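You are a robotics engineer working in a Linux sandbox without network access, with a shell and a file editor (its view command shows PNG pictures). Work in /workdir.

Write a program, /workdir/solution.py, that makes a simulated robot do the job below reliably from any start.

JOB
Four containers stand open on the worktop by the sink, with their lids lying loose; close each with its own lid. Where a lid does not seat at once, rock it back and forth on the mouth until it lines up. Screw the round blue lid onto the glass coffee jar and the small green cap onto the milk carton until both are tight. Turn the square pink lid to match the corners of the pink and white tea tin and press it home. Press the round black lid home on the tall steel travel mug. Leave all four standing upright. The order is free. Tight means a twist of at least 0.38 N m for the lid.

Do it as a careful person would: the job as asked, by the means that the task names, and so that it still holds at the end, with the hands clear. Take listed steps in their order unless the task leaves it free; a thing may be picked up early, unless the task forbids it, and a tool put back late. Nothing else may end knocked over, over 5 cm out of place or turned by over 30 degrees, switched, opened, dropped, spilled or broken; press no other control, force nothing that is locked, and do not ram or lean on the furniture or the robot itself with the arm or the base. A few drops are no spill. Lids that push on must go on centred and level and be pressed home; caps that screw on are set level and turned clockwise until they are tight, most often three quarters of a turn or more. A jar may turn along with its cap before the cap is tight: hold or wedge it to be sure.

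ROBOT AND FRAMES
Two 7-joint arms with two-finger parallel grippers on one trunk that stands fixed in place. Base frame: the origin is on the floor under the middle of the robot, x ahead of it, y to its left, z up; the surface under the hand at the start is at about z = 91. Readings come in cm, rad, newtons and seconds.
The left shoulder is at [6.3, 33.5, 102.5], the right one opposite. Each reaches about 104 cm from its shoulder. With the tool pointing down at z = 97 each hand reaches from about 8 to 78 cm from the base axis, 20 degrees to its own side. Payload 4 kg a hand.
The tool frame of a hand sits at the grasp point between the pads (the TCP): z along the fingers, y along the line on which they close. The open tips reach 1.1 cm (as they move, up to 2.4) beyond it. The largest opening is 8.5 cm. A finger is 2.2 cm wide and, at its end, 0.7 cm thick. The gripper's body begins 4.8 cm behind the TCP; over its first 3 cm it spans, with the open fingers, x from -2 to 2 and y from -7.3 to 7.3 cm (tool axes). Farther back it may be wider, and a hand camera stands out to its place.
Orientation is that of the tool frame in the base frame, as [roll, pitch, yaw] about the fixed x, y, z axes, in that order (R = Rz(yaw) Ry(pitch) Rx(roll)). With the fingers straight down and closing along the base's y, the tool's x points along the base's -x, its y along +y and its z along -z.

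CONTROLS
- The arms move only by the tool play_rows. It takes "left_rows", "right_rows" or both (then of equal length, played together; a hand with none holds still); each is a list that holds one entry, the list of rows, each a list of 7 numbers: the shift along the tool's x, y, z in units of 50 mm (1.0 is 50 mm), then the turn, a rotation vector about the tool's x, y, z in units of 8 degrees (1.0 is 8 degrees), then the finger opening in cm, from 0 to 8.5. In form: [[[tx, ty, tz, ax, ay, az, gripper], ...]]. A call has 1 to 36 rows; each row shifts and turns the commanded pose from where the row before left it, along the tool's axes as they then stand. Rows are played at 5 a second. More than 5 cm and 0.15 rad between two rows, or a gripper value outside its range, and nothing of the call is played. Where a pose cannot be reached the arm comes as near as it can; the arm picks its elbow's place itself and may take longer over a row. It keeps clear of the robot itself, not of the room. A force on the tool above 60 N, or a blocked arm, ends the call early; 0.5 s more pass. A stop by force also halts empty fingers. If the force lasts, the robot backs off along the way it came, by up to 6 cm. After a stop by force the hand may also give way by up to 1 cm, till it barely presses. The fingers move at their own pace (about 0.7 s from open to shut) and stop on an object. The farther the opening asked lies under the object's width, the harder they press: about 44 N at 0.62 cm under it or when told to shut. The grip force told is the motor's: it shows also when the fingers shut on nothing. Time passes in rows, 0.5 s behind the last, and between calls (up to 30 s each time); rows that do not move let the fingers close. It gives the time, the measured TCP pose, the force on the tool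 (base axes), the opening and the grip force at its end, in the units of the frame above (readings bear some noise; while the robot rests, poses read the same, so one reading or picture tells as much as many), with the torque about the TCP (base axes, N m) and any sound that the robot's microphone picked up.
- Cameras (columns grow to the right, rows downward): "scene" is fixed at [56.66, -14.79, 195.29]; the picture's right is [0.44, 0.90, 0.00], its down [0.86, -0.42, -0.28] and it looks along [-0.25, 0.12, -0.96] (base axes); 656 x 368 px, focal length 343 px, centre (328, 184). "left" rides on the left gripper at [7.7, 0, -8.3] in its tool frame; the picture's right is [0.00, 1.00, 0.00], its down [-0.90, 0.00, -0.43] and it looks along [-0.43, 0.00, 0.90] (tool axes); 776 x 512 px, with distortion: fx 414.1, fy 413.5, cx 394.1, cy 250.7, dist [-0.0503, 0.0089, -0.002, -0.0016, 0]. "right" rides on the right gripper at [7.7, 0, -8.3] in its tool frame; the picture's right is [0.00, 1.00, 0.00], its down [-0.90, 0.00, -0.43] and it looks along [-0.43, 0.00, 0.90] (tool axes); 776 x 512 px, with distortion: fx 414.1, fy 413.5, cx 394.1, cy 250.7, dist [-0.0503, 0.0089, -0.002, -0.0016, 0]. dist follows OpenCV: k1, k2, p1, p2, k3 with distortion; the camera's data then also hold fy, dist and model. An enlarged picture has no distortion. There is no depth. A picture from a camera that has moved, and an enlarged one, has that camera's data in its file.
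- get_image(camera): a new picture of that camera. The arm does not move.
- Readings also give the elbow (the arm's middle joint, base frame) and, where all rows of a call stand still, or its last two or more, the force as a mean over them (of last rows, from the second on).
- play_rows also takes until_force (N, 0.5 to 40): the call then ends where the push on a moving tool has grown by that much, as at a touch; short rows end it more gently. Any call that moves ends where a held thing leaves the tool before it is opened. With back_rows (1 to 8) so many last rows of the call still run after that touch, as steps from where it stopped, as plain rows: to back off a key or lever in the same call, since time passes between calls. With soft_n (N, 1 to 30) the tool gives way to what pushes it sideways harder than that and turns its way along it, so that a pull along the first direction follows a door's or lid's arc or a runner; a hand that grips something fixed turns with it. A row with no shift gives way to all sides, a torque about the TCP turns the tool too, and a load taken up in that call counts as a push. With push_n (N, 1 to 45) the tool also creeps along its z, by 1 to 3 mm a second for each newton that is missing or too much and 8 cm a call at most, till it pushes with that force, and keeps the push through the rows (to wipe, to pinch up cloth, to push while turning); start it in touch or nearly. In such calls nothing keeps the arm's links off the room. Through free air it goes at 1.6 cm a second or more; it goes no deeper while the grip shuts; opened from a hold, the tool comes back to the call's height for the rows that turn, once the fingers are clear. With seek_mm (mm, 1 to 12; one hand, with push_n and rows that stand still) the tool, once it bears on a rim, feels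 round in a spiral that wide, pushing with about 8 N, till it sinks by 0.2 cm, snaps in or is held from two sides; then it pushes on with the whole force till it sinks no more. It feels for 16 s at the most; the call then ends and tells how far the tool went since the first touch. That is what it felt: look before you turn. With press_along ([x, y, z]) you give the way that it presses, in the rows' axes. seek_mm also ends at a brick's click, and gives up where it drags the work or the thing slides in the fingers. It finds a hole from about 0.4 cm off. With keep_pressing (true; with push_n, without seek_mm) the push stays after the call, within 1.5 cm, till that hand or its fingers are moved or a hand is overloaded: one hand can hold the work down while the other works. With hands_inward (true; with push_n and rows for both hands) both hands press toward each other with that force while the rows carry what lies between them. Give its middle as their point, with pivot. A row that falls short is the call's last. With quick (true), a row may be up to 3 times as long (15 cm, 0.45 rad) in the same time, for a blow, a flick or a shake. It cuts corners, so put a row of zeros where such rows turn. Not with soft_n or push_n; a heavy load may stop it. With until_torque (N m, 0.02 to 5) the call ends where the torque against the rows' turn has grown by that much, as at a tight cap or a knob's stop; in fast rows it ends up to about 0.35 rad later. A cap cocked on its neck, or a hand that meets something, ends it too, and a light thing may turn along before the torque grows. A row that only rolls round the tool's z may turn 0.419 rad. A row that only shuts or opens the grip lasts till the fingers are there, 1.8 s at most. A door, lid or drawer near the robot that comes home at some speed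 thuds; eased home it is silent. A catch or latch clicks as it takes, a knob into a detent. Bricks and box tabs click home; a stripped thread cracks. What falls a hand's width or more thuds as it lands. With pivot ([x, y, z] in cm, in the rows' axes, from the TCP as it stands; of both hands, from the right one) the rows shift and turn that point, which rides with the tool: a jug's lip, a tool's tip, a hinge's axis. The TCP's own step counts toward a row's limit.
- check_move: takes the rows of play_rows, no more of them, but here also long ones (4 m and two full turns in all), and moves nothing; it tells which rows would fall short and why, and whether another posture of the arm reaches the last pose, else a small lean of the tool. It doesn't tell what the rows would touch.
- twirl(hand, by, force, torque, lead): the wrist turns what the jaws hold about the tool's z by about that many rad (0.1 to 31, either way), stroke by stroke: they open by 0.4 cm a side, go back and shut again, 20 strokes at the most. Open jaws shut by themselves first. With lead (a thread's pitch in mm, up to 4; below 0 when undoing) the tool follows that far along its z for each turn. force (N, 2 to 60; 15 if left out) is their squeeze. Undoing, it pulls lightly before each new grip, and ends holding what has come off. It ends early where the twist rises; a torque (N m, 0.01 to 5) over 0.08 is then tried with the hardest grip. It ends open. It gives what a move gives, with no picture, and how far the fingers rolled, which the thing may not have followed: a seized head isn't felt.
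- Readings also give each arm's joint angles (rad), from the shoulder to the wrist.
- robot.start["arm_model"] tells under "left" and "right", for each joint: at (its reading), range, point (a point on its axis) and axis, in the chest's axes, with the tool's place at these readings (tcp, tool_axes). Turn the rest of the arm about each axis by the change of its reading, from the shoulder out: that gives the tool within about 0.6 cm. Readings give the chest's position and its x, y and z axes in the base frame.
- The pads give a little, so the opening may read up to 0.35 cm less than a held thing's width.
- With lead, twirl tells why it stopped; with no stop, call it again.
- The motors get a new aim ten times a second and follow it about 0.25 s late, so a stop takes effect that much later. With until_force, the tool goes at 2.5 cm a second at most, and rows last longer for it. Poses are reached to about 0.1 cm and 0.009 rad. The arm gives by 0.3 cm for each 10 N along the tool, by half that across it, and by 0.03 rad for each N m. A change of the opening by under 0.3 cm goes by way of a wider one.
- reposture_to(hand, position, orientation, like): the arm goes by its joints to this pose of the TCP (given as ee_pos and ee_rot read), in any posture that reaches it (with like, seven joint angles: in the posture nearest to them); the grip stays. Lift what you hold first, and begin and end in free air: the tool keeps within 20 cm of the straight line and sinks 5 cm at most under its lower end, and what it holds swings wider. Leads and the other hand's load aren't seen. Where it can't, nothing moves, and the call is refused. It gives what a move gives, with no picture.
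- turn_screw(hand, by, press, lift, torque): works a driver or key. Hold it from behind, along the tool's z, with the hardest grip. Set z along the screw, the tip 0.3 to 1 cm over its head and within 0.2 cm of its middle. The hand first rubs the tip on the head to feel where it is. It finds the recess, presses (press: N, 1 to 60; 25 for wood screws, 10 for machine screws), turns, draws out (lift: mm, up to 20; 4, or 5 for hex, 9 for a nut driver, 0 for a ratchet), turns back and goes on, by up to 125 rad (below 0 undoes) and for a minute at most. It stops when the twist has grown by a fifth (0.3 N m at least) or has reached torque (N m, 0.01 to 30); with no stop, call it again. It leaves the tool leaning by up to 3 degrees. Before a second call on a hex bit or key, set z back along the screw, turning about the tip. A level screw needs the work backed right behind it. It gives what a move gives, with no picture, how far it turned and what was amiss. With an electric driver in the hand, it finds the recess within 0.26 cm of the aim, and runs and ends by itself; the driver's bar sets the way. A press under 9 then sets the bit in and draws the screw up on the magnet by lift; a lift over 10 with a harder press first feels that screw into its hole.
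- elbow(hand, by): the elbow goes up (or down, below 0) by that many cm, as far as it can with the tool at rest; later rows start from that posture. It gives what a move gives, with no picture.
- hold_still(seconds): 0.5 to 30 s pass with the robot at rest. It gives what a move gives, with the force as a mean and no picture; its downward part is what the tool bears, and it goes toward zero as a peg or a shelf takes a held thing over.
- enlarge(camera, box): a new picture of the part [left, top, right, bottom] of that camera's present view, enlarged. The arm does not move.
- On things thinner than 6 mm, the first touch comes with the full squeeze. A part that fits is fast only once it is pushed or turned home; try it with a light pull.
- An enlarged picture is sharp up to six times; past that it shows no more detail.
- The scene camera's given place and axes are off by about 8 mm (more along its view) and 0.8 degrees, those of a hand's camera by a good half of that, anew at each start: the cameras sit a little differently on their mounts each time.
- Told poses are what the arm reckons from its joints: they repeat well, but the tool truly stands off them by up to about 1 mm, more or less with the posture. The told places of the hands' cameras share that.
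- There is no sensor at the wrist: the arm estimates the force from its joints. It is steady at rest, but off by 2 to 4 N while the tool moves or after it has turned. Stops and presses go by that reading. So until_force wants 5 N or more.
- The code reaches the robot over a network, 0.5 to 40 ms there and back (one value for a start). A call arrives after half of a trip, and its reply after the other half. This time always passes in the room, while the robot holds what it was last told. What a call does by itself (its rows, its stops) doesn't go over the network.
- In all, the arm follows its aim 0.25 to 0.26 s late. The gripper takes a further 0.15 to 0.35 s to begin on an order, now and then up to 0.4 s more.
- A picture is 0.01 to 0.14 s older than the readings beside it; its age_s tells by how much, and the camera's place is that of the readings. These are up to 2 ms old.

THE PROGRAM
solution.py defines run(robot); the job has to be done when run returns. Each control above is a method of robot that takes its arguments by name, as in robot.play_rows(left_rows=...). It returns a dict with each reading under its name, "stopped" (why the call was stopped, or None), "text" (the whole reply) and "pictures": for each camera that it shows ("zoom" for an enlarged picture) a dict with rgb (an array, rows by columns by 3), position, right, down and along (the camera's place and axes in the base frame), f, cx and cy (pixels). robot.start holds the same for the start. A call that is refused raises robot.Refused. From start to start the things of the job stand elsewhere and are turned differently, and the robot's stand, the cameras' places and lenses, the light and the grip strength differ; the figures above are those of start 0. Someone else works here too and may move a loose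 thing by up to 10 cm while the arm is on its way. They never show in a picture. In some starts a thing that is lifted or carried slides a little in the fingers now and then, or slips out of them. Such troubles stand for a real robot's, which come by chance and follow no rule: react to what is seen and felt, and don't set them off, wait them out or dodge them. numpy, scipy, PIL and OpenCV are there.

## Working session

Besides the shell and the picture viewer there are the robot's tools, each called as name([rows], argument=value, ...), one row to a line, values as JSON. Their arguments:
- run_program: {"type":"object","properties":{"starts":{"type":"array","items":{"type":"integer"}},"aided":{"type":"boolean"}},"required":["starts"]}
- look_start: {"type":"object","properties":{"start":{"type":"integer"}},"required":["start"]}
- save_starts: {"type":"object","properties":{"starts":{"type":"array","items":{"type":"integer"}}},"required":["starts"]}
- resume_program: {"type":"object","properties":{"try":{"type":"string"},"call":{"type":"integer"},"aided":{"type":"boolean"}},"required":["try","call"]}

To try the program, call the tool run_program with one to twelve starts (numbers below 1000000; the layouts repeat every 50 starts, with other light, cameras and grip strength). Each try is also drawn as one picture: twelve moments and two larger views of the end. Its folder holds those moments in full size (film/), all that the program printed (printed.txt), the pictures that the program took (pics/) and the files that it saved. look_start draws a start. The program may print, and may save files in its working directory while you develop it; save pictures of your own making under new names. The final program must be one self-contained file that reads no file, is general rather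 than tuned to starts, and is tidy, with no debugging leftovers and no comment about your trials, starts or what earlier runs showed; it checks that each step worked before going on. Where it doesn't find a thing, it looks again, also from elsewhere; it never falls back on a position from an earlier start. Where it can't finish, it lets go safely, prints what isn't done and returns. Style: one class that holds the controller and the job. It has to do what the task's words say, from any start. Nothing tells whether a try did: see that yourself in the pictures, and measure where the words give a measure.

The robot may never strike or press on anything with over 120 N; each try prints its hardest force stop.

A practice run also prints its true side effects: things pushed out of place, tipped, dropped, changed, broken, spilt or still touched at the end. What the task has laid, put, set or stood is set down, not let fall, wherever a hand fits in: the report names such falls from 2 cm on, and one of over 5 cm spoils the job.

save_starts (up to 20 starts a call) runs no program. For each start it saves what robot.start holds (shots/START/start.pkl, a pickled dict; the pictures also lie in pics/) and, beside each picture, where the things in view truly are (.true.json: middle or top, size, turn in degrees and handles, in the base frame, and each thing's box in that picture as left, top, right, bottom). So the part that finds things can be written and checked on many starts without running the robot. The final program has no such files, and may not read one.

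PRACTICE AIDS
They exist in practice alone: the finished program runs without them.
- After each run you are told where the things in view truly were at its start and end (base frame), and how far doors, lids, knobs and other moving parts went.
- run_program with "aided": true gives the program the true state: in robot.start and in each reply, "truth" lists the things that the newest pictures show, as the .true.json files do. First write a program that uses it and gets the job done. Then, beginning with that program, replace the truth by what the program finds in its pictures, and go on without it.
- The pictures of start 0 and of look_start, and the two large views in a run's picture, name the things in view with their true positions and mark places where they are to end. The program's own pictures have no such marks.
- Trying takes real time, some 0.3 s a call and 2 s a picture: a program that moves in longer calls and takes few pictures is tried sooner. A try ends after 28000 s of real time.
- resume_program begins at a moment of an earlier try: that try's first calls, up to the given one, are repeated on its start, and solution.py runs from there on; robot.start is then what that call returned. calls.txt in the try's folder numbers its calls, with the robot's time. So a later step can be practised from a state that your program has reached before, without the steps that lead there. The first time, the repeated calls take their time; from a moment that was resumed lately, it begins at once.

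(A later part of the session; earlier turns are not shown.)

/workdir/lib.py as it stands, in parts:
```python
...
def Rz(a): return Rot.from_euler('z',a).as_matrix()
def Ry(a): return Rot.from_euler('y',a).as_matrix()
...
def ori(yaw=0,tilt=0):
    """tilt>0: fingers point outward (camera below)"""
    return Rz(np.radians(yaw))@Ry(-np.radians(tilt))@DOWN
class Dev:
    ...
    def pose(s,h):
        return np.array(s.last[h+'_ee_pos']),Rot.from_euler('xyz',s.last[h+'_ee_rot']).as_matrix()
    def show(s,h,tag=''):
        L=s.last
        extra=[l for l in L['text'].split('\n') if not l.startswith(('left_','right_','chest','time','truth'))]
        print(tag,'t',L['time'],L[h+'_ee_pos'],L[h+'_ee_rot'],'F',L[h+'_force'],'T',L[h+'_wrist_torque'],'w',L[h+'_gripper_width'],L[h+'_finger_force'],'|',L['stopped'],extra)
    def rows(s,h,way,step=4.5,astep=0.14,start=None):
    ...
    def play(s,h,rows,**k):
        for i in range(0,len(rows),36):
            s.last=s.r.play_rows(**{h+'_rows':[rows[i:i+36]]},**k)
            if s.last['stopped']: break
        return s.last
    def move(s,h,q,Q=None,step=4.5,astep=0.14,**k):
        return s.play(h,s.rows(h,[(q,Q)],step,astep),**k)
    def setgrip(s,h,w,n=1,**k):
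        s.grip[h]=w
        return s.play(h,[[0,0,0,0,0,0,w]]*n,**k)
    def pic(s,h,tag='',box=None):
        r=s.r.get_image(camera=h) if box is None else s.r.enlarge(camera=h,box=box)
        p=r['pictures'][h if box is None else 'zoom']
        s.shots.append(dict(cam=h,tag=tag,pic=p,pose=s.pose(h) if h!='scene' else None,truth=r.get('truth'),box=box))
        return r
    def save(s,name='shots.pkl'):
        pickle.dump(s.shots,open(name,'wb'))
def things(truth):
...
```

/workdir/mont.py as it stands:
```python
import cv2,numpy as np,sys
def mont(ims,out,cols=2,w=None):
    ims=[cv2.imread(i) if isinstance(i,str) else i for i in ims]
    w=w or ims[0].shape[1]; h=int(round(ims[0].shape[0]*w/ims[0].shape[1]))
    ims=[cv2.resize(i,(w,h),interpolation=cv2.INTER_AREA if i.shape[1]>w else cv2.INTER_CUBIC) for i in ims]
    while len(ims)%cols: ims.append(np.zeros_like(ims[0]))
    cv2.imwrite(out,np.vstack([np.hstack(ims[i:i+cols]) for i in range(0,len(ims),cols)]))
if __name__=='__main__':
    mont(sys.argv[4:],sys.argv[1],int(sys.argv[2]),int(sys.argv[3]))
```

View /workdir/tmp/a.png

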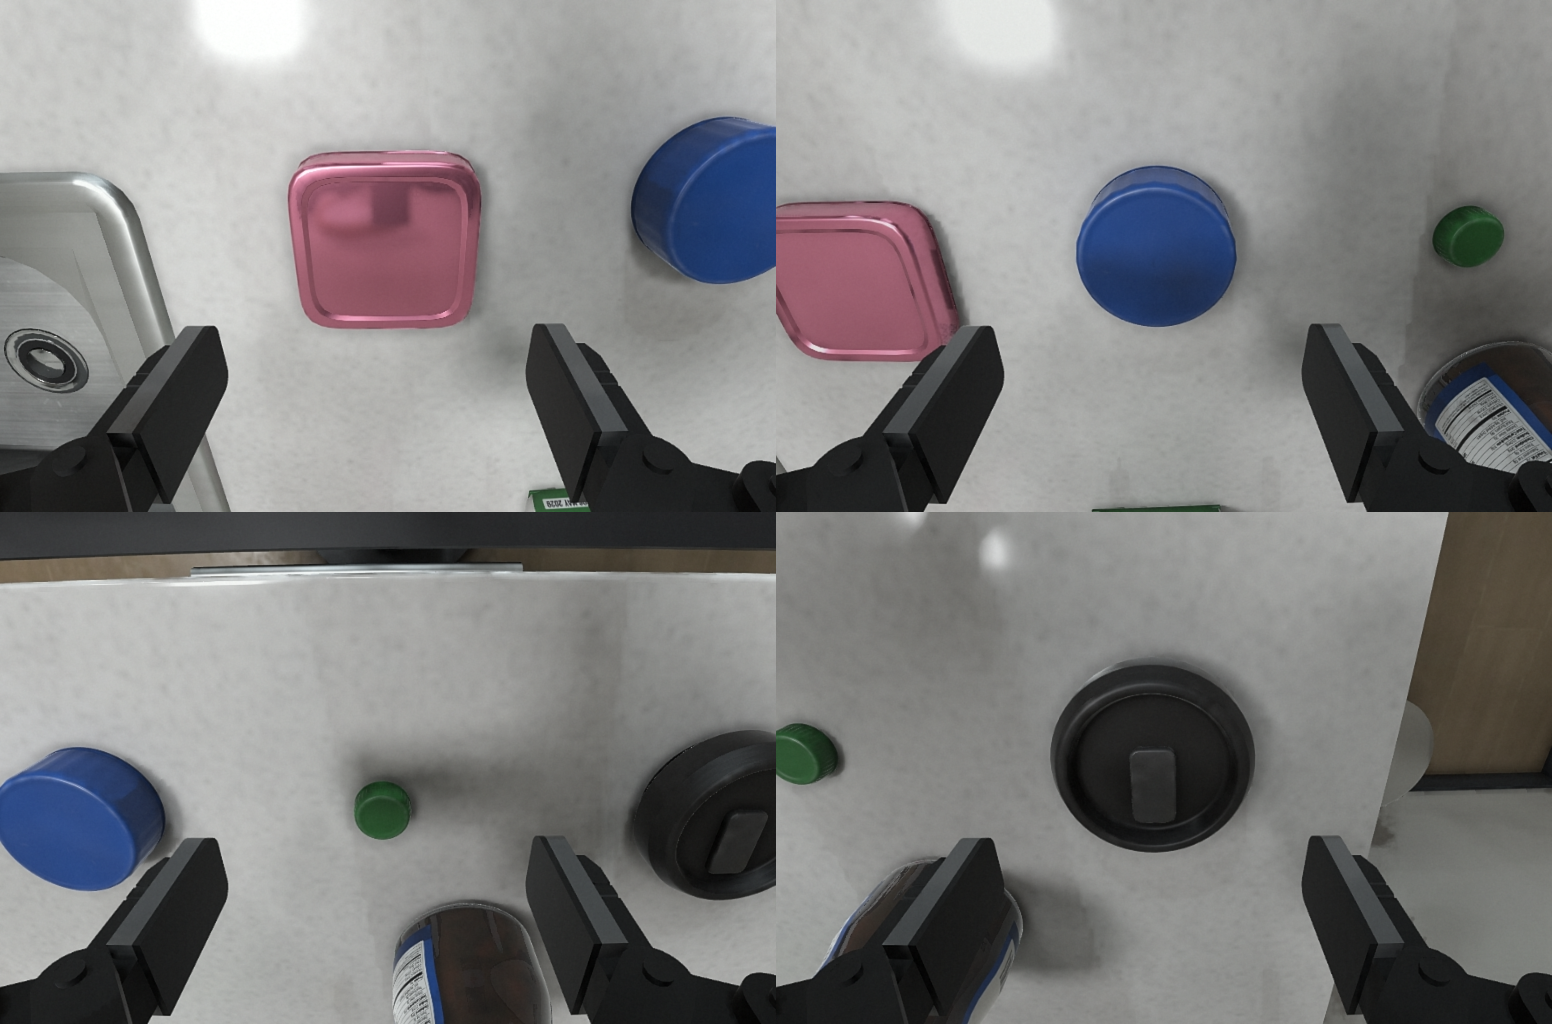

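View /workdir/tmp/b.png

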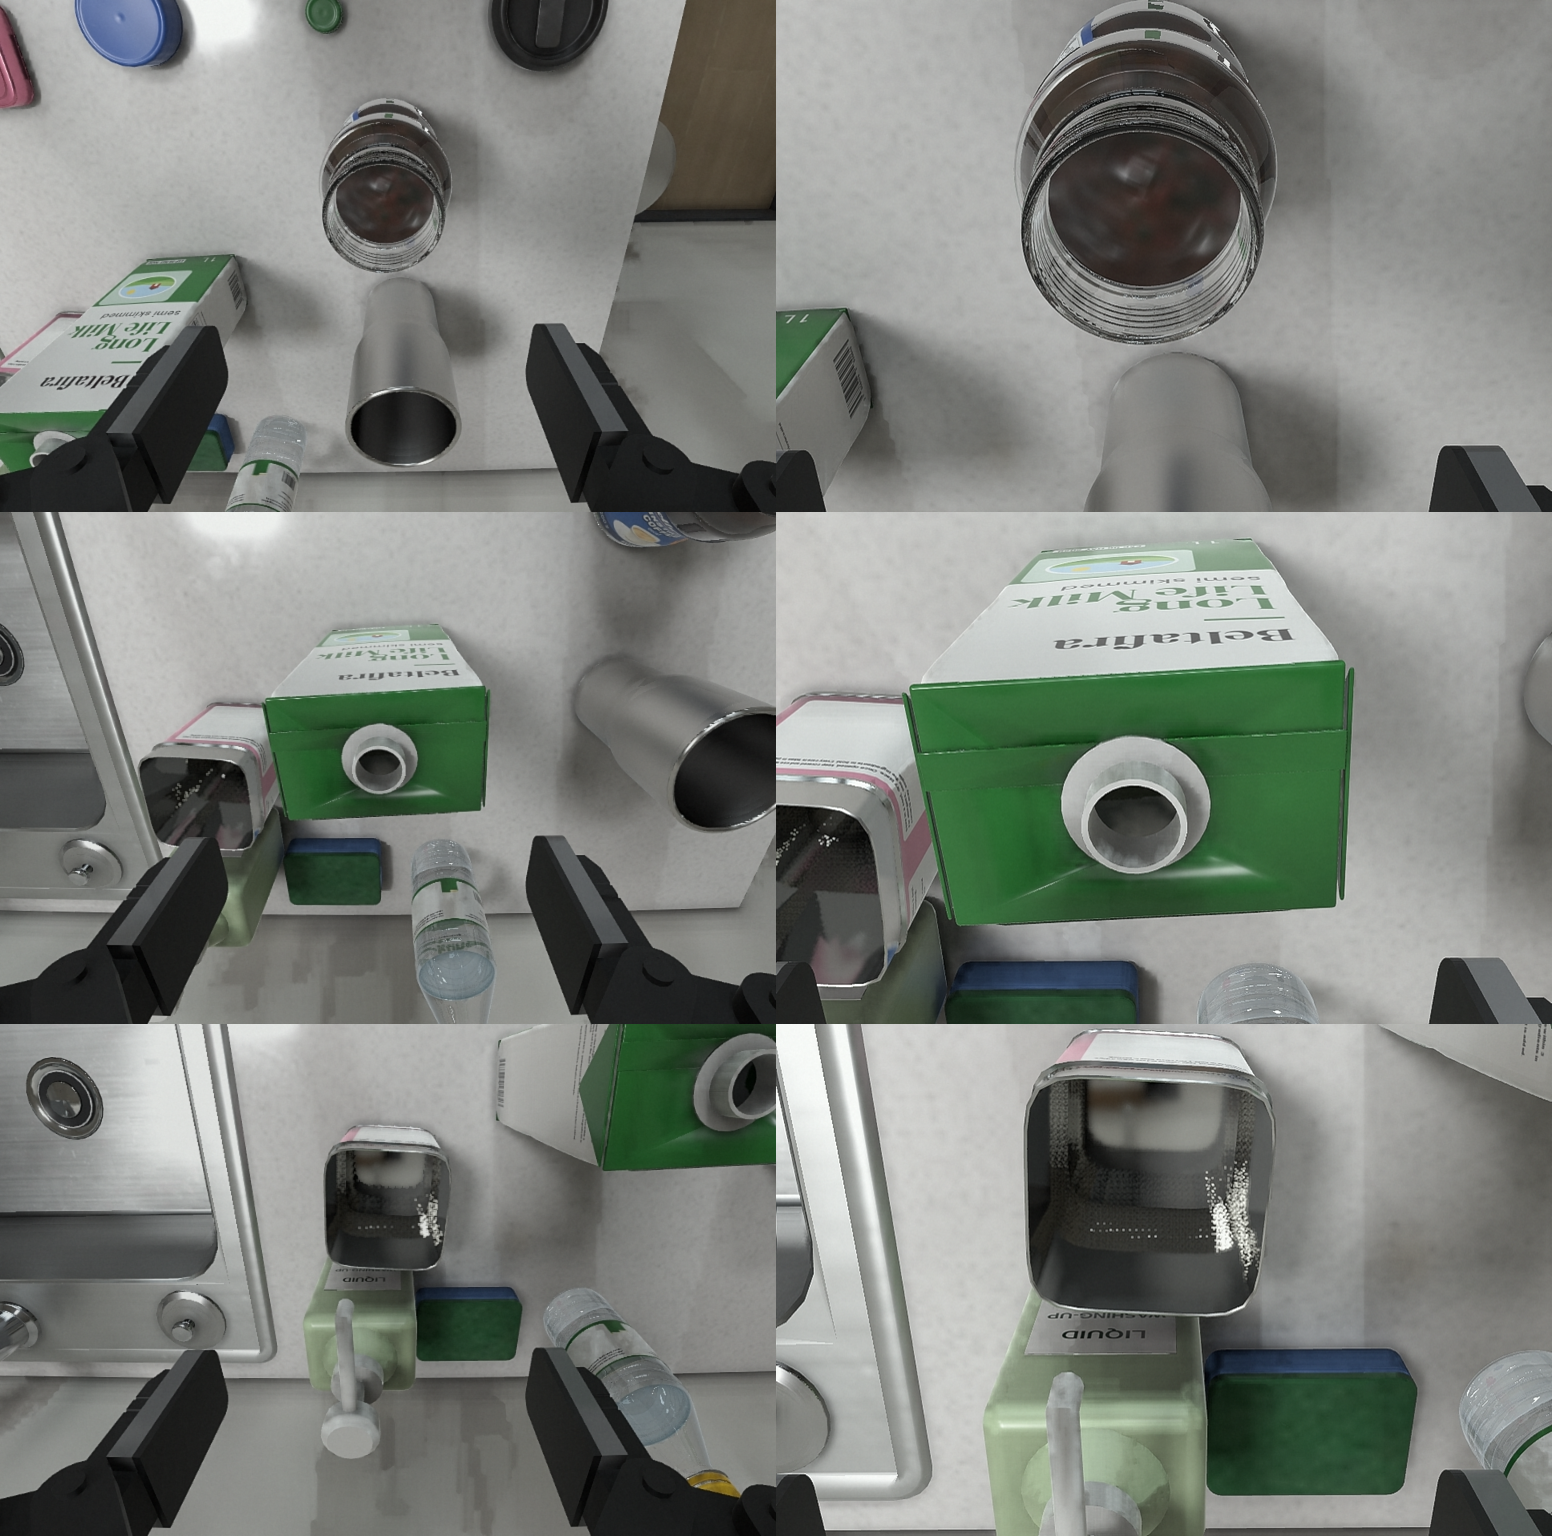

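```bash
cd /workdir && cat >> lib.py <<'EOF'
def tip(w): return 1.1+np.sqrt(5.715**2-(w/2-0.54)**2)-4.35
def camof(d,h):
    p,R=d.pose(h)
    return p+R@[7.7,0,-8.3], R@np.array([[0,1,0],[-0.9025,0,-0.4307],[-0.4307,0,0.9025]]).T
def zoom(d,h,X,half,tag=''):
    c,C=camof(d,h); v=C.T@(np.array(X)-c); u=394+414*v[0]/v[2]; w=251+414*v[1]/v[2]; r=half*414/v[2]
    return d.pic(h,tag,box=[int(max(0,u-1.5*r)),int(max(0,w-r)),int(min(776,u+1.5*r)),int(min(512,w+r))])
def tr(r,*names):
    for t in r['truth']:
        if any(n in t['name'] for n in names): print('     ',t)
EOF
cat > solution.py <<'EOF'
import sys,os
sys.path.insert(0,'/workdir')
from lib import *
def run(robot):
    d=Dev(robot)
    T=things(robot.start['truth'])
    h='right'
    J=np.array(T['jar']['centre']); c=np.array(T['blue']['centre'])
    d.move('left',[38,28,122],ori(-90,20)); d.show('left')
    d.move('left',[38,22,110.5],ori(-90,65)); d.show('left')
    d.move(h,[c[0],c[1],105],ori()); d.show(h)
    d.move(h,[c[0],c[1],93.15],ori(),step=2); d.show(h)
    d.setgrip(h,0,2); d.show(h,'grip')
    d.move(h,[c[0],c[1],113],ori()); d.show(h)
    d.move(h,[J[0],J[1],113],ori()); d.show(h)
    d.move(h,[J[0],J[1],110.5],ori(),step=1); d.show(h)
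    d.move(h,[J[0],J[1],110.5],ori(),step=1); d.show(h)
    r=zoom(d,'left',[J[0],J[1],107],3.5); tr(r,'jar','lid')
    d.pic('left')
    d.move(h,[J[0],J[1],106.5],ori(),step=0.2,until_force=6); d.show(h,'touch')
    r=zoom(d,'left',[J[0],J[1],107],3.5); tr(r,'jar','lid')
    d.last=robot.hold_still(seconds=0.5); d.show(h,'still')
    d.last=robot.twirl(hand=h,by=12,force=30,torque=0.45,lead=3); d.show(h,'twirl')
    r=zoom(d,'left',[J[0],J[1],107],3.5); tr(r,'jar','lid')
    d.save()
EOF
```

```text
(no output)
```

run_program(starts=[0], aided=true)

```text
start 0: the program ran to its end; ended at 61 s after 16 calls; force stops 0; side effects: coffee jar was pushed out of place; picture: runs/003_start0/film.png
truly, at the start (base frame, cm): coffee jar middle [38.0, 4.4, 99.1], turned 65.0 degrees; tea tin middle [58.0, -27.3, 96.6], turned -4.0 degrees; long life milk carton middle [50.8, -14.5, 101.1], turned 93.0 degrees; travel mug middle [53.8, 5.3, 98.6], turned 71.0 degrees; lid middle [30.0, -28.0, 91.9], turned 90.0 degrees; lid middle [28.0, -14.0, 92.3], turned 90.0 degrees; lid middle [28.0, 16.0, 92.5], turned 90.0 degrees; lid middle [28.0, 0.0, 91.5], turned 90.0 degrees; washing-up liquid pump middle [66.7, -29.2, 109.4], slid to -0.0 (shut 0.0, open 1.3); lid middle [72.0, -9.2, 112.0], turned 90.0 degrees
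truly, at the end (base frame, cm): coffee jar middle [37.1, 2.6, 99.1], turned -26.0 degrees; tea tin middle [58.0, -27.3, 96.6], turned -4.0 degrees; long life milk carton middle [50.8, -14.5, 101.1], turned 93.0 degrees; travel mug middle [53.8, 5.3, 98.6], turned 71.0 degrees; lid middle [37.1, 2.6, 106.6], turned 22.0 degrees; lid middle [28.0, 16.0, 92.5], turned 90.0 degrees; lid middle [28.0, 0.0, 91.5], turned 90.0 degrees; lid middle [72.0, -9.2, 112.0], turned 90.0 degrees; lid middle [30.0, -28.0, 91.9], turned 90.0 degrees; water bottle middle [72.0, -9.2, 101.6], turned 90.0 degrees; washing-up liquid pump middle [66.7, -29.2, 109.4], slid to -0.0 (shut 0.0, open 1.3)
truly, parts that move: washing-up liquid pump slides from 0 (shut) to 13 (open) mm: -0 at the start, -0 to -0 on the way, -0 at the end
 91.9], 'size': [8.2, 8.2, 1.8], 'yaw': 90.0, 'tilt': 0, 'foot_top_z': [91.0, 92.8]}
touch t 20.0 [38.03, 4.42, 109.24] [3.138, 0.0, -3.141] F [-0.1, -0.5, 1.3] T [0.07, 0.12, 0.14] w 6.53 41.1 | stopped in row 10 (right hand): the force on the tool changed by as much as was asked; the commanded pose now lies on the row's line, as far along as the tool got ["right joints allow a turn about the tool's z of: [6.109, -0.524]", "stopped in row 10 (right hand): the force on the tool changed by as much as was asked; the commanded pose now lies on the row's line, as far along as the tool got"]
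      {'name': 'coffee jar', 'centre': [38.0, 4.4, 99.1], 'size': [8.0, 8.0, 16.3], 'yaw': 65.0, 'tilt': 0, 'foot_top_z': [91.0, 107.3]}
      {'name': 'lid', 'centre': [37.8, 4.5, 108.6], 'size': [6.6, 6.5, 2.6], 'yaw': 83.0, 'tilt': 0, 'foot_top_z': [107.3, 109.9]}
      {'name': 'lid', 'centre': [28.0, 0.0, 91.5], 'size': [2.7, 2.7, 1.1], 'yaw': 90.0, 'tilt': 0, 'foot_top_z': [91.0, 92.1]}
      {'name': 'lid', 'centre': [28.0, 16.0, 92.5], 'size': [8.2, 8.2, 3.0], 'yaw': 90.0, 'tilt': 0, 'foot_top_z': [91.0, 94.0]}
      {'name': 'lid', 'centre': [72.0, -9.2, 112.0], 'size': [3.2, 3.2, 1.3], 'yaw': 90.0, 'tilt': 0, 'foot_top_z': [111.3, 112.6]}
      {'name': 'lid', 'centre': [30.0, -28.0, 91.9], 'size': [8.2, 8.2, 1.8], 'yaw': 90.0, 'tilt': 0, 'foot_top_z': [91.0, 92.8]}
still t 21.0 [38.04, 4.41, 109.24] [3.138, 0.0, -3.141] F [-0.1, -0.4, 1.0] T [0.07, 0.09, 0.14] w 6.53 41.2 | None []
twirl t 60.8 [37.78, 4.35, 110.72] [3.136, 0.01, 0.862] F [3.2, 0.6, -0.1] T [-0.43, 0.28, 0.61] w 0.0 35.7 | the grip shut on nothing ['fingers rolled: 8.552', 'strokes: 3', 'stopped: the grip shut on nothing']
      {'name': 'coffee jar', 'centre': [37.1, 2.6, 99.1], 'size': [8.0, 8.0, 16.3], 'yaw': -26.0, 'tilt': 0, 'foot_top_z': [91.0, 107.3]}
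      {'name': 'lid', 'centre': [37.1, 2.6, 106.6], 'size': [6.6, 6.5, 2.6], 'yaw': 22.0, 'tilt': 0, 'foot_top_z': [105.3, 107.9]}
      {'name': 'lid', 'centre': [28.0, 16.0, 92.5], 'size': [8.2, 8.2, 3.0], 'yaw': 90.0, 'tilt': 0, 'foot_top_z': [91.0, 94.0]}
      {'name': 'lid', 'centre': [28.0, 0.0, 91.5], 'size': [2.7, 2.7, 1.1], 'yaw': 90.0, 'tilt': 0, 'foot_top_z': [91.0, 92.1]}
      {'name': 'lid', 'centre': [72.0, -9.2, 112.0], 'size': [3.2, 3.2, 1.3], 'yaw': 90.0, 'tilt': 0, 'foot_top_z': [111.3, 112.6]}
      {'name': 'lid', 'centre': [30.0, -28.0, 91.9], 'size': [8.2, 8.2, 1.8], 'yaw': 90.0, 'tilt': 0, 'foot_top_z': [91.0, 92.8]}
```

```bash
cd /workdir && grep -v "'name'" runs/003_start0/printed.txt | cut -c1-200; ls runs/003_start0/pics; P=runs/003_start0/pics; python3 mont.py tmp/a.png 2 776 $(ls $P/*zoom.png $P/0[1-9]*left.png)
```

```text
 t 5.1 [37.52, 24.4, 121.98] [-3.087, 0.286, 1.93] F [3.0, 2.3, -0.7] T [-0.28, 0.36, -0.14] w 8.52 0.0 | None ['left hand out of reach, approached as far as the arm can: row 10 (row 10: joint 6, 7 at
 t 7.0 [37.96, 21.97, 110.56] [3.138, 1.131, 1.569] F [1.9, 4.2, -0.5] T [-0.29, 0.05, -0.44] w 8.52 0.1 | None ["left joints allow a turn about the tool's z of: [0.0, -6.283]"]
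 t 8.5 [27.91, -14.01, 104.95] [-3.134, -0.002, -3.141] F [-1.5, -0.2, 1.6] T [0.15, -0.34, -0.19] w 8.52 0.0 | None ["right joints allow a turn about the tool's z of: [5.411, -0.698]"]
 t 10.2 [28.14, -13.99, 93.17] [3.138, 0.002, 3.142] F [-3.3, 2.8, 1.2] T [-0.32, -0.55, 0.01] w 8.52 0.0 | None ["right joints allow a turn about the tool's z of: [3.316, -0.524]"]
grip t 12.0 [28.16, -13.9, 93.18] [3.138, 0.002, -3.14] F [-2.6, 2.5, 0.9] T [-0.39, -0.54, 0.0] w 6.57 43.6 | None ["right joints allow a turn about the tool's z of: [3.316, -0.524]"]
 t 13.5 [27.89, -14.05, 112.95] [3.138, 0.002, -3.14] F [-0.2, 0.6, -0.3] T [0.01, -0.16, 0.01] w 6.57 43.6 | None ["right joints allow a turn about the tool's z of: [5.411, -1.745]"]
 t 15.8 [38.08, 4.37, 113.12] [3.138, 0.002, 3.142] F [-1.6, -0.6, 0.5] T [0.27, -0.39, 0.12] w 6.53 41.4 | None ["right joints allow a turn about the tool's z of: [5.934, -0.524]"]
 t 16.9 [37.97, 4.35, 110.5] [-3.138, -0.002, 3.142] F [-1.0, 1.0, 1.8] T [-0.15, -0.28, -0.08] w 6.53 41.5 | None ["right joints allow a turn about the tool's z of: [5.934, -0.524]"]
 t 17.6 [37.96, 4.35, 110.5] [-3.138, -0.002, 3.142] F [-0.7, 0.7, 1.6] T [-0.03, -0.24, -0.14] w 6.53 41.2 | None ["right joints allow a turn about the tool's z of: [5.934, -0.524]"]
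touch t 20.0 [38.03, 4.42, 109.24] [3.138, 0.0, -3.141] F [-0.1, -0.5, 1.3] T [0.07, 0.12, 0.14] w 6.53 41.1 | stopped in row 10 (right hand): the force on the tool changed by as much as was asked; th
still t 21.0 [38.04, 4.41, 109.24] [3.138, 0.0, -3.141] F [-0.1, -0.4, 1.0] T [0.07, 0.09, 0.14] w 6.53 41.2 | None []
twirl t 60.8 [37.78, 4.35, 110.72] [3.136, 0.01, 0.862] F [3.2, 0.6, -0.1] T [-0.43, 0.28, 0.61] w 0.0 35.7 | the grip shut on nothing ['fingers rolled: 8.552', 'strokes: 3', 'stopped: the grip shut o
000_left.json
000_left.png
000_right.json
000_right.png
000_scene.json
000_scene.png
013_zoom.json
013_zoom.png
014_left.json
014_left.png
016_zoom.json
016_zoom.png
021_zoom.json
021_zoom.png
```

View /workdir/tmp/a.png

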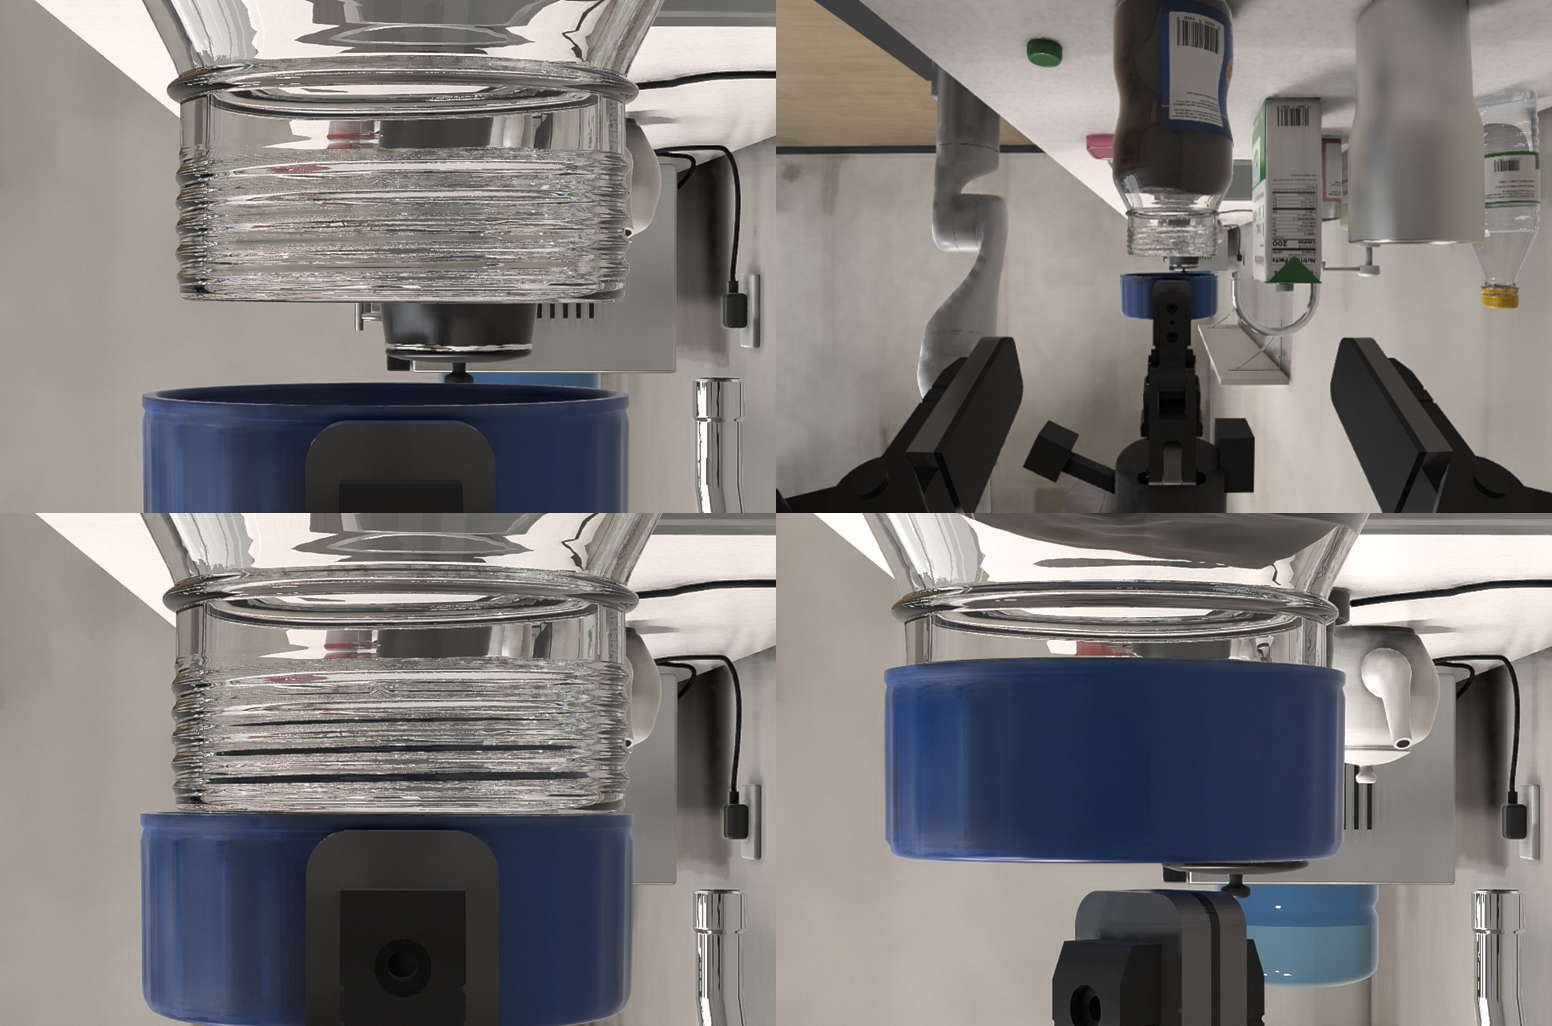

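View /workdir/runs/003_start0/film.png

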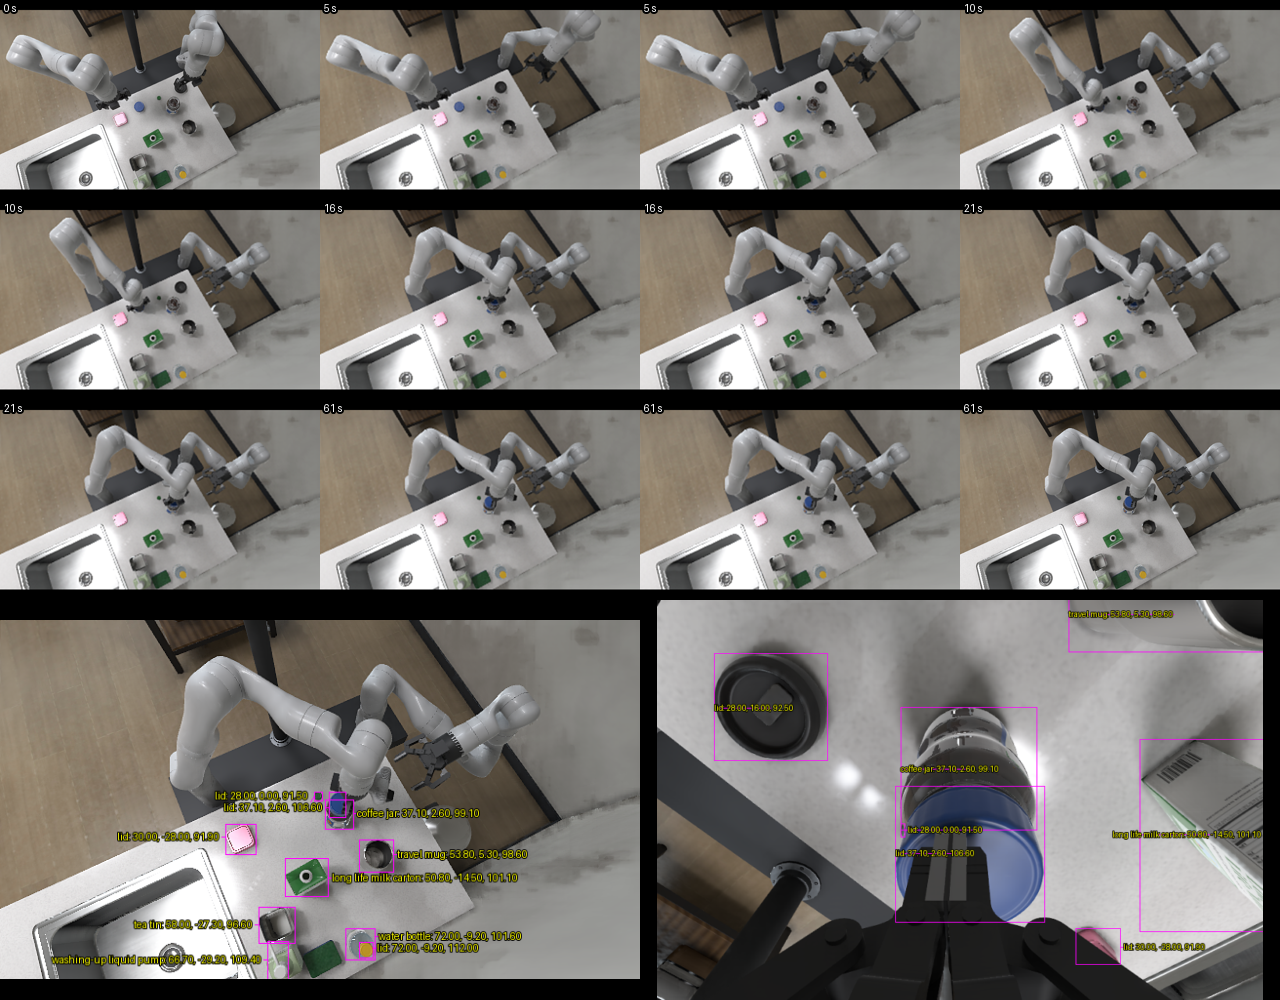

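```bash
cd /workdir && grep "6.6, 6.5" runs/003_start0/printed.txt; cat runs/003_start0/calls.txt | tail -8; cat >> lib.py <<'EOF'
SZ={'pink':(8.2,1.8),'blue':(6.6,2.6),'black':(8.2,3.0),'green':(2.7,1.1)}
def st(d,*names):
    T=things(d.last['truth'])
    return ' '.join(f"{n}:{T[n]['centre']} y{T[n]['yaw']} t{T[n]['tilt']} z{T[n]['foot_top_z']}" if n in T else n+':-' for n in names)
def line(d,h,tag,*names):
    L=d.last
    extra=[l[:150] for l in L['text'].split('\n') if not l.startswith(('left_','right_','chest','time','truth','left joints','right joints'))]
    print(tag,L['time'],L[h+'_ee_pos'],L[h+'_ee_rot'],'F',L[h+'_force'],'T',L[h+'_wrist_torque'],'w',L[h+'_gripper_width'],L[h+'_finger_force'],st(d,*names),extra)
EOF
cat > solution.py <<'EOF'
import sys,os
sys.path.insert(0,'/workdir')
from lib import *
def run(robot):
    d=Dev(robot); h='right'; d.grip[h]=0
    L=lambda t: line(d,h,t,'blue','jar')
    d.last=robot.hold_still(seconds=0.5); L('s')
    d.pic('scene')
    d.move(h,[38.25,4.32,110.0],ori(),step=0.2); L('m')
    d.play(h,[[0,0,0,0,0,0,0]]*15,push_n=10); L('push')
    for i in range(22):
        d.play(h,[[0,0,0,0,0,1,0]]*5,push_n=25,until_torque=0.3); L('turn%d'%i)
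        if d.last['stopped']: break
    for i in range(8):
        d.play(h,[[0,0,0,0,0,0.2,0]]*2+[[0,0,0,0,0,0,0]]*2,push_n=25); L('fine%d'%i)
    d.setgrip(h,8.5,2); L('open')
    d.move(h,d.pose(h)[0]+[0,0,6]); L('up')
EOF
```

```text
      {'name': 'lid', 'centre': [37.8, 4.4, 109.8], 'size': [6.6, 6.5, 2.6], 'yaw': 83.0, 'tilt': 0, 'foot_top_z': [108.5, 111.2]}
      {'name': 'lid', 'centre': [37.8, 4.5, 108.6], 'size': [6.6, 6.5, 2.6], 'yaw': 83.0, 'tilt': 0, 'foot_top_z': [107.3, 109.9]}
      {'name': 'lid', 'centre': [37.1, 2.6, 106.6], 'size': [6.6, 6.5, 2.6], 'yaw': 22.0, 'tilt': 0, 'foot_top_z': [105.3, 107.9]}
9 17.6 s play_rows
10 17.6 s enlarge
11 17.6 s get_image
12 20.0 s play_rows
13 20.0 s enlarge
14 21.0 s hold_still
15 60.8 s twirl
16 60.8 s enlarge
```

resume_program(try="003_start0", call=9, aided=true)

```text
start 0: the program ran to its end; ended at 56 s after 36 calls; force stops 0; side effects: none; picture: runs/004_start0/film.png
truly, at the start (base frame, cm): coffee jar middle [38.0, 4.4, 99.1], turned 65.0 degrees; tea tin middle [58.0, -27.3, 96.6], turned -4.0 degrees; long life milk carton middle [50.8, -14.5, 101.1], turned 93.0 degrees; travel mug middle [53.8, 5.3, 98.6], turned 71.0 degrees; lid middle [30.0, -28.0, 91.9], turned 90.0 degrees; lid middle [28.0, -14.0, 92.3], turned 90.0 degrees; lid middle [28.0, 16.0, 92.5], turned 90.0 degrees; lid middle [28.0, 0.0, 91.5], turned 90.0 degrees; washing-up liquid pump middle [66.7, -29.2, 109.4], slid to -0.0 (shut 0.0, open 1.3); lid middle [72.0, -9.2, 112.0], turned 90.0 degrees
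truly, at the end (base frame, cm): coffee jar middle [38.4, 4.0, 99.1], turned -42.0 degrees; tea tin middle [58.0, -27.3, 96.6], turned -4.0 degrees; long life milk carton middle [50.8, -14.5, 101.1], turned 93.0 degrees; travel mug middle [53.8, 5.3, 98.6], turned 71.0 degrees; lid middle [38.4, 4.0, 106.4], turned 84.0 degrees; lid middle [28.0, 0.0, 91.5], turned 90.0 degrees; lid middle [28.0, 16.0, 92.5], turned 90.0 degrees; lid middle [30.0, -28.0, 91.9], turned 90.0 degrees; lid middle [72.0, -9.2, 112.0], turned 90.0 degrees; water bottle middle [72.0, -9.2, 101.6], turned 90.0 degrees; washing-up liquid pump middle [66.7, -29.2, 109.4], slid to -0.0 (shut 0.0, open 1.3); sponge middle [72.0, -20.2, 92.6]
truly, parts that move: washing-up liquid pump slides from 0 (shut) to 13 (open) mm: -0 at the start, -0 to -0 on the way, -0 at the end
right hand out of reach, approached as far as the arm can: row 1 (row 1: joint 6, 7 at its end (1 is at the shoulder); short by 0.0 cm and 0.017 rad)']
fine3 50.5 [38.38, 3.68, 107.1] [3.123, 0.019, -3.079] F [2.4, 7.7, 30.1] T [-0.04, -0.4, 0.18] w 6.47 40.8 blue:[38.2, 3.7, 106.4] y85.0 t1 z[105.0, 107.8] jar:[38.3, 3.9, 99.2] y-41.0 t1 z[91.0, 107.5] ['right hand out of reach, approached as far as the arm can: row 1 (row 1: joint 6, 7 at its end (1 is at the shoulder); short by 0.0 cm and 0.017 rad)']
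fine4 51.2 [38.37, 3.58, 107.1] [3.115, 0.021, -3.082] F [3.1, 7.8, 32.6] T [0.02, -0.26, 0.16] w 6.47 40.6 blue:[38.2, 3.6, 106.4] y85.0 t1 z[105.0, 107.8] jar:[38.3, 3.8, 99.2] y-41.0 t2 z[90.9, 107.5] ['right hand out of reach, approached as far as the arm can: row 1 (row 1: joint 6, 7 at its end (1 is at the shoulder); short by 0.0 cm and 0.017 rad)']
fine5 51.9 [38.36, 3.52, 107.13] [3.112, 0.018, -3.087] F [3.6, 8.4, 32.3] T [0.22, -0.28, 0.09] w 6.47 41.3 blue:[38.2, 3.6, 106.4] y84.0 t2 z[105.0, 107.9] jar:[38.3, 3.8, 99.2] y-42.0 t2 z[90.9, 107.5] ['right hand out of reach, approached as far as the arm can: row 1 (row 1: joint 6, 7 at its end (1 is at the shoulder); short by 0.0 cm and 0.017 rad)']
fine6 52.6 [38.3, 3.4, 107.13] [3.109, 0.021, -3.091] F [3.8, 9.1, 32.0] T [0.39, -0.08, 0.15] w 6.47 41.3 blue:[38.1, 3.5, 106.5] y84.0 t2 z[105.0, 107.9] jar:[38.2, 3.7, 99.2] y-42.0 t2 z[90.9, 107.6] ['right hand out of reach, approached as far as the arm can: row 1 (row 1: joint 6, 7 at its end (1 is at the shoulder); short by 0.0 cm and 0.017 rad)']
fine7 53.3 [38.34, 3.35, 107.13] [3.106, 0.02, -3.095] F [4.2, 10.0, 33.0] T [0.53, -0.07, 0.11] w 6.47 40.9 blue:[38.1, 3.4, 106.5] y84.0 t2 z[105.0, 107.9] jar:[38.2, 3.7, 99.2] y-42.0 t2 z[90.9, 107.6] ['right hand out of reach, approached as far as the arm can: row 1 (row 1: joint 6, 7 at its end (1 is at the shoulder); short by 0.0 cm and 0.017 rad)']
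open 55.6 [38.34, 3.39, 107.14] [3.106, 0.02, -3.095] F [1.1, 1.3, 1.4] T [-0.13, 0.17, 0.12] w 8.52 0.2 blue:[38.4, 4.0, 106.4] y84.0 t0 z[105.1, 107.7] jar:[38.4, 4.0, 99.1] y-42.0 t0 z[91.0, 107.3] []
up 56.3 [38.34, 3.39, 107.15] [3.106, 0.02, -3.095] F [1.2, 1.3, 1.3] T [-0.14, 0.16, 0.08] w 8.52 0.1 blue:[38.4, 4.0, 106.4] y84.0 t0 z[105.1, 107.7] jar:[38.4, 4.0, 99.1] y-42.0 t0 z[91.0, 107.3] ['right hand out of reach, approached as far as the arm can: row 1 (row 1: joint 6, 7 at its end (1 is at the shoulder); short by 1.4 cm and 0.035 rad)']
```

```bash
cd /workdir && head -20 runs/004_start0/printed.txt | cut -c1-260
```

```text
s 18.6 [38.02, 4.45, 110.48] [-3.138, -0.002, -3.142] F [-0.8, 0.8, 1.5] T [-0.04, -0.28, -0.12] w 6.53 41.5 blue:[37.8, 4.5, 109.8] y83.0 t0 z[108.5, 111.2] jar:[38.0, 4.4, 99.1] y65.0 t0 z[91.0, 107.3] []
m 20.4 [38.36, 4.31, 109.92] [3.136, 0.002, 3.132] F [-0.8, 1.0, 0.8] T [-0.06, -0.2, 0.0] w 6.53 41.1 blue:[38.2, 4.4, 109.3] y82.0 t0 z[108.0, 110.6] jar:[38.0, 4.4, 99.1] y65.0 t0 z[91.0, 107.3] []
push 23.9 [38.34, 4.35, 107.29] [3.138, 0.004, 3.134] F [-1.3, 2.6, 11.2] T [-0.67, 0.08, 0.13] w 6.53 41.3 blue:[38.2, 4.4, 106.6] y82.0 t0 z[105.3, 108.0] jar:[38.2, 4.4, 99.1] y65.0 t0 z[91.0, 107.3] []
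turn0 25.5 [38.3, 4.25, 107.25] [3.138, 0.0, 2.445] F [-2.6, -1.6, 24.7] T [-0.54, 0.09, 0.35] w 6.53 41.2 blue:[38.2, 4.4, 106.6] y43.0 t0 z[105.3, 107.9] jar:[38.2, 4.4, 99.1] y65.0 t0 z[91.0, 107.3] []
turn1 27.1 [38.24, 4.22, 107.2] [3.139, -0.01, 1.745] F [-2.8, -0.2, 25.0] T [-0.6, -0.07, 0.43] w 6.53 41.6 blue:[38.2, 4.5, 106.6] y2.0 t0 z[105.3, 107.9] jar:[38.2, 4.5, 99.2] y65.0 t0 z[91.0, 107.3] []
turn2 28.7 [38.21, 4.26, 107.19] [-3.137, -0.007, 1.046] F [-3.9, 1.3, 24.8] T [-0.68, -0.21, 0.42] w 6.53 40.9 blue:[38.3, 4.5, 106.5] y-38.0 t0 z[105.2, 107.9] jar:[38.2, 4.5, 99.2] y64.0 t0 z[91.0, 107.4] []
turn3 30.6 [38.29, 4.39, 107.16] [-3.134, -0.011, 0.353] F [-1.9, 2.3, 24.5] T [-0.56, -0.42, 0.59] w 6.53 41.4 blue:[38.4, 4.5, 106.5] y-78.0 t1 z[105.1, 107.8] jar:[38.4, 4.6, 99.2] y60.0 t0 z[91.0, 107.4] []
turn4 32.2 [38.27, 4.46, 107.13] [-3.131, -0.007, -0.346] F [-1.3, 3.5, 27.0] T [-0.4, -0.47, 0.68] w 6.53 41.5 blue:[38.4, 4.5, 106.5] y-118.0 t1 z[105.1, 107.8] jar:[38.4, 4.6, 99.2] y60.0 t1 z[91.0, 107.4] []
turn5 33.8 [38.39, 4.46, 107.13] [-3.135, 0.005, -1.045] F [0.3, 5.5, 24.9] T [-0.6, -0.36, 0.54] w 6.53 41.2 blue:[38.4, 4.4, 106.4] y-158.0 t1 z[105.1, 107.8] jar:[38.4, 4.5, 99.2] y59.0 t1 z[90.9, 107.4] []
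turn6 35.3 [38.43, 4.13, 107.03] [-3.136, 0.009, -1.744] F [-1.5, -2.2, 25.0] T [-0.45, -0.43, 0.54] w 6.53 41.5 blue:[38.4, 4.0, 106.4] y162.0 t0 z[105.1, 107.7] jar:[38.4, 4.0, 99.1] y33.0 t0 z[91.0, 107.3] []
turn7 36.9 [38.42, 4.24, 107.06] [-3.136, 0.009, -2.442] F [-0.6, 0.4, 21.8] T [-0.41, -0.22, 0.42] w 6.53 41.2 blue:[38.3, 4.2, 106.4] y122.0 t0 z[105.1, 107.7] jar:[38.3, 4.2, 99.1] y-4.0 t0 z[91.0, 107.3] []
turn8 38.4 [38.45, 4.1, 107.04] [-3.14, 0.014, -3.051] F [1.0, 0.5, 27.6] T [-0.52, -0.41, 0.37] w 6.53 41.5 blue:[38.3, 4.1, 106.4] y87.0 t0 z[105.1, 107.7] jar:[38.3, 4.1, 99.1] y-39.0 t0 z[91.0, 107.3] ['right hand out of reach, approached as far as the arm
turn9 39.1 [38.45, 4.08, 107.04] [3.141, 0.014, -3.054] F [1.0, 1.6, 27.7] T [-0.42, -0.24, 0.21] w 6.53 41.7 blue:[38.3, 4.1, 106.4] y87.0 t0 z[105.1, 107.7] jar:[38.3, 4.1, 99.2] y-39.0 t0 z[91.0, 107.3] ['right hand out of reach, approached as far as the ar
turn10 39.8 [38.45, 4.08, 107.04] [3.141, 0.014, -3.056] F [1.0, 1.2, 27.4] T [-0.4, -0.2, 0.18] w 6.53 41.3 blue:[38.3, 4.1, 106.4] y87.0 t0 z[105.1, 107.7] jar:[38.3, 4.1, 99.2] y-39.0 t0 z[91.0, 107.3] ['right hand out of reach, approached as far as the arm
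turn11 40.6 [38.45, 4.07, 107.04] [3.141, 0.014, -3.056] F [1.1, 1.6, 27.6] T [-0.33, -0.22, 0.19] w 6.53 41.8 blue:[38.3, 4.1, 106.4] y87.0 t0 z[105.1, 107.7] jar:[38.3, 4.1, 99.2] y-39.0 t0 z[91.0, 107.3] ['right hand out of reach, approached as far as the a
turn12 41.3 [38.45, 4.07, 107.04] [3.14, 0.016, -3.056] F [1.0, 1.7, 27.2] T [-0.33, -0.23, 0.17] w 6.53 40.9 blue:[38.3, 4.1, 106.4] y87.0 t0 z[105.1, 107.7] jar:[38.3, 4.1, 99.2] y-39.0 t0 z[91.0, 107.3] ['right hand out of reach, approached as far as the ar
turn13 42.0 [38.45, 4.07, 107.04] [3.14, 0.016, -3.056] F [0.9, 1.8, 27.0] T [-0.33, -0.24, 0.14] w 6.53 41.3 blue:[38.3, 4.1, 106.4] y87.0 t0 z[105.1, 107.7] jar:[38.3, 4.1, 99.2] y-39.0 t0 z[91.0, 107.3] ['right hand out of reach, approached as far as the ar
turn14 42.7 [38.45, 4.07, 107.04] [3.14, 0.014, -3.056] F [0.8, 2.4, 26.9] T [-0.31, -0.36, 0.13] w 6.53 41.5 blue:[38.3, 4.1, 106.4] y87.0 t0 z[105.1, 107.7] jar:[38.3, 4.1, 99.2] y-39.0 t0 z[91.0, 107.3] ['right hand out of reach, approached as far as the ar
turn15 43.4 [38.45, 4.07, 107.04] [3.14, 0.016, -3.056] F [0.8, 1.9, 27.5] T [-0.34, -0.34, 0.17] w 6.53 40.8 blue:[38.3, 4.1, 106.4] y87.0 t0 z[105.1, 107.7] jar:[38.3, 4.1, 99.1] y-40.0 t0 z[91.0, 107.3] ['right hand out of reach, approached as far as the ar
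turn16 44.1 [38.45, 4.07, 107.04] [3.138, 0.016, -3.056] F [0.8, 1.9, 26.9] T [-0.36, -0.35, 0.2] w 6.53 41.2 blue:[38.3, 4.1, 106.4] y87.0 t0 z[105.1, 107.7] jar:[38.3, 4.1, 99.1] y-40.0 t0 z[91.0, 107.3] ['right hand out of reach, approached as far as the ar
```

```bash
cd /workdir && cat >> lib.py <<'EOF'
def out(az=0,tilt=0):
    """fingers point toward azimuth az, leaning tilt deg from vertical; camera on the outer/upper side"""
    return Rz(np.radians(az))@Ry(-np.radians(tilt))@np.diag([1.,-1.,-1.])
def goto(d,h,q,Q,step=4.5):
    d.move(h,q,Q,step=step)
    for i in range(2):
        p,R=d.pose(h)
        if np.linalg.norm(p-q)<0.06: break
        d.move(h,q,Q)
EOF
cat > solution.py <<'EOF'
import sys,os
sys.path.insert(0,'/workdir')
from lib import *
def run(robot):
    d=Dev(robot)
    T=things(robot.start['truth'])
    h='right'; g='left'
    L=lambda t,h='right': line(d,h,t,'blue','jar')
    J=np.array(T['jar']['centre']); c=np.array(T['blue']['centre'])
    d.play(g,d.rows(g,[([35,30,120],ori(80)),([38,30,120],out(-90,30))])); L('l',g); print(d.last['left_joint angles'])
    d.play(h,d.rows(h,[([30,-22,120],ori(-80)),([30,-22,120],out(30,0))])); L('r'); print(d.last['right_joint angles'])
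    d.move(g,[38,24,101],out(-90,75)); L('l',g); print(d.last['left_joint angles'],d.last['left_elbow'])
    Q=out(0,0)
    d.move(h,[c[0],c[1],99],Q); L('r')
    d.move(g,[28,24,101],out(-90,100)); L('l',g); print(d.last['left_joint angles'],d.last['left_elbow'])
    d.pic(g)
    goto(d,h,[c[0],c[1],93.15],Q,step=2); L('r')
    d.setgrip(h,0,2); L('grip')
    d.move(h,[c[0],c[1],100],Q); L('r')
    d.pic(g)
    d.move(h,[c[0],c[1],100],out(90,0)); L('r')
    d.pic(g)
    d.move(g,[38,24,101],out(-90,75))
    goto(d,g,[J[0],J[1],97],out(-90,75),step=1.5); L('l',g)
    d.setgrip(g,0,2); L('hold',g)
    d.pic('scene')
    Q=out(170,0)
    d.move(h,[c[0],c[1],113],Q); L('r')
    d.move(h,[J[0],J[1],113],Q); L('r')
    goto(d,h,[J[0],J[1],110.5],Q,step=1); L('r')
    T=things(d.last['truth']); e=np.array(T['jar']['centre'])-T['blue']['centre']; e[2]=-0.4
    goto(d,h,d.pose(h)[0]+e,Q); L('r')
    d.play(h,[[0,0,0,0,0,0,0]]*15,push_n=8); L('push')
    for i in range(8):
        d.play(h,[[0,0,0,0,0,0.5,0]]*10,push_n=6,until_torque=0.6); L('turn%d'%i); L('     ',g)
        if d.last['stopped']: break
    for i in range(12):
        d.play(h,[[0,0,0,0,0,0.1,0]]*2+[[0,0,0,0,0,0,0]]*2); L('fine%d'%i); L('     ',g)
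    d.setgrip(h,8.5,2); L('open'); L('     ',g)
    d.move(h,d.pose(h)[0]+[0,0,6]); L('up')
    d.save()
EOF
```

```text
(no output)
```

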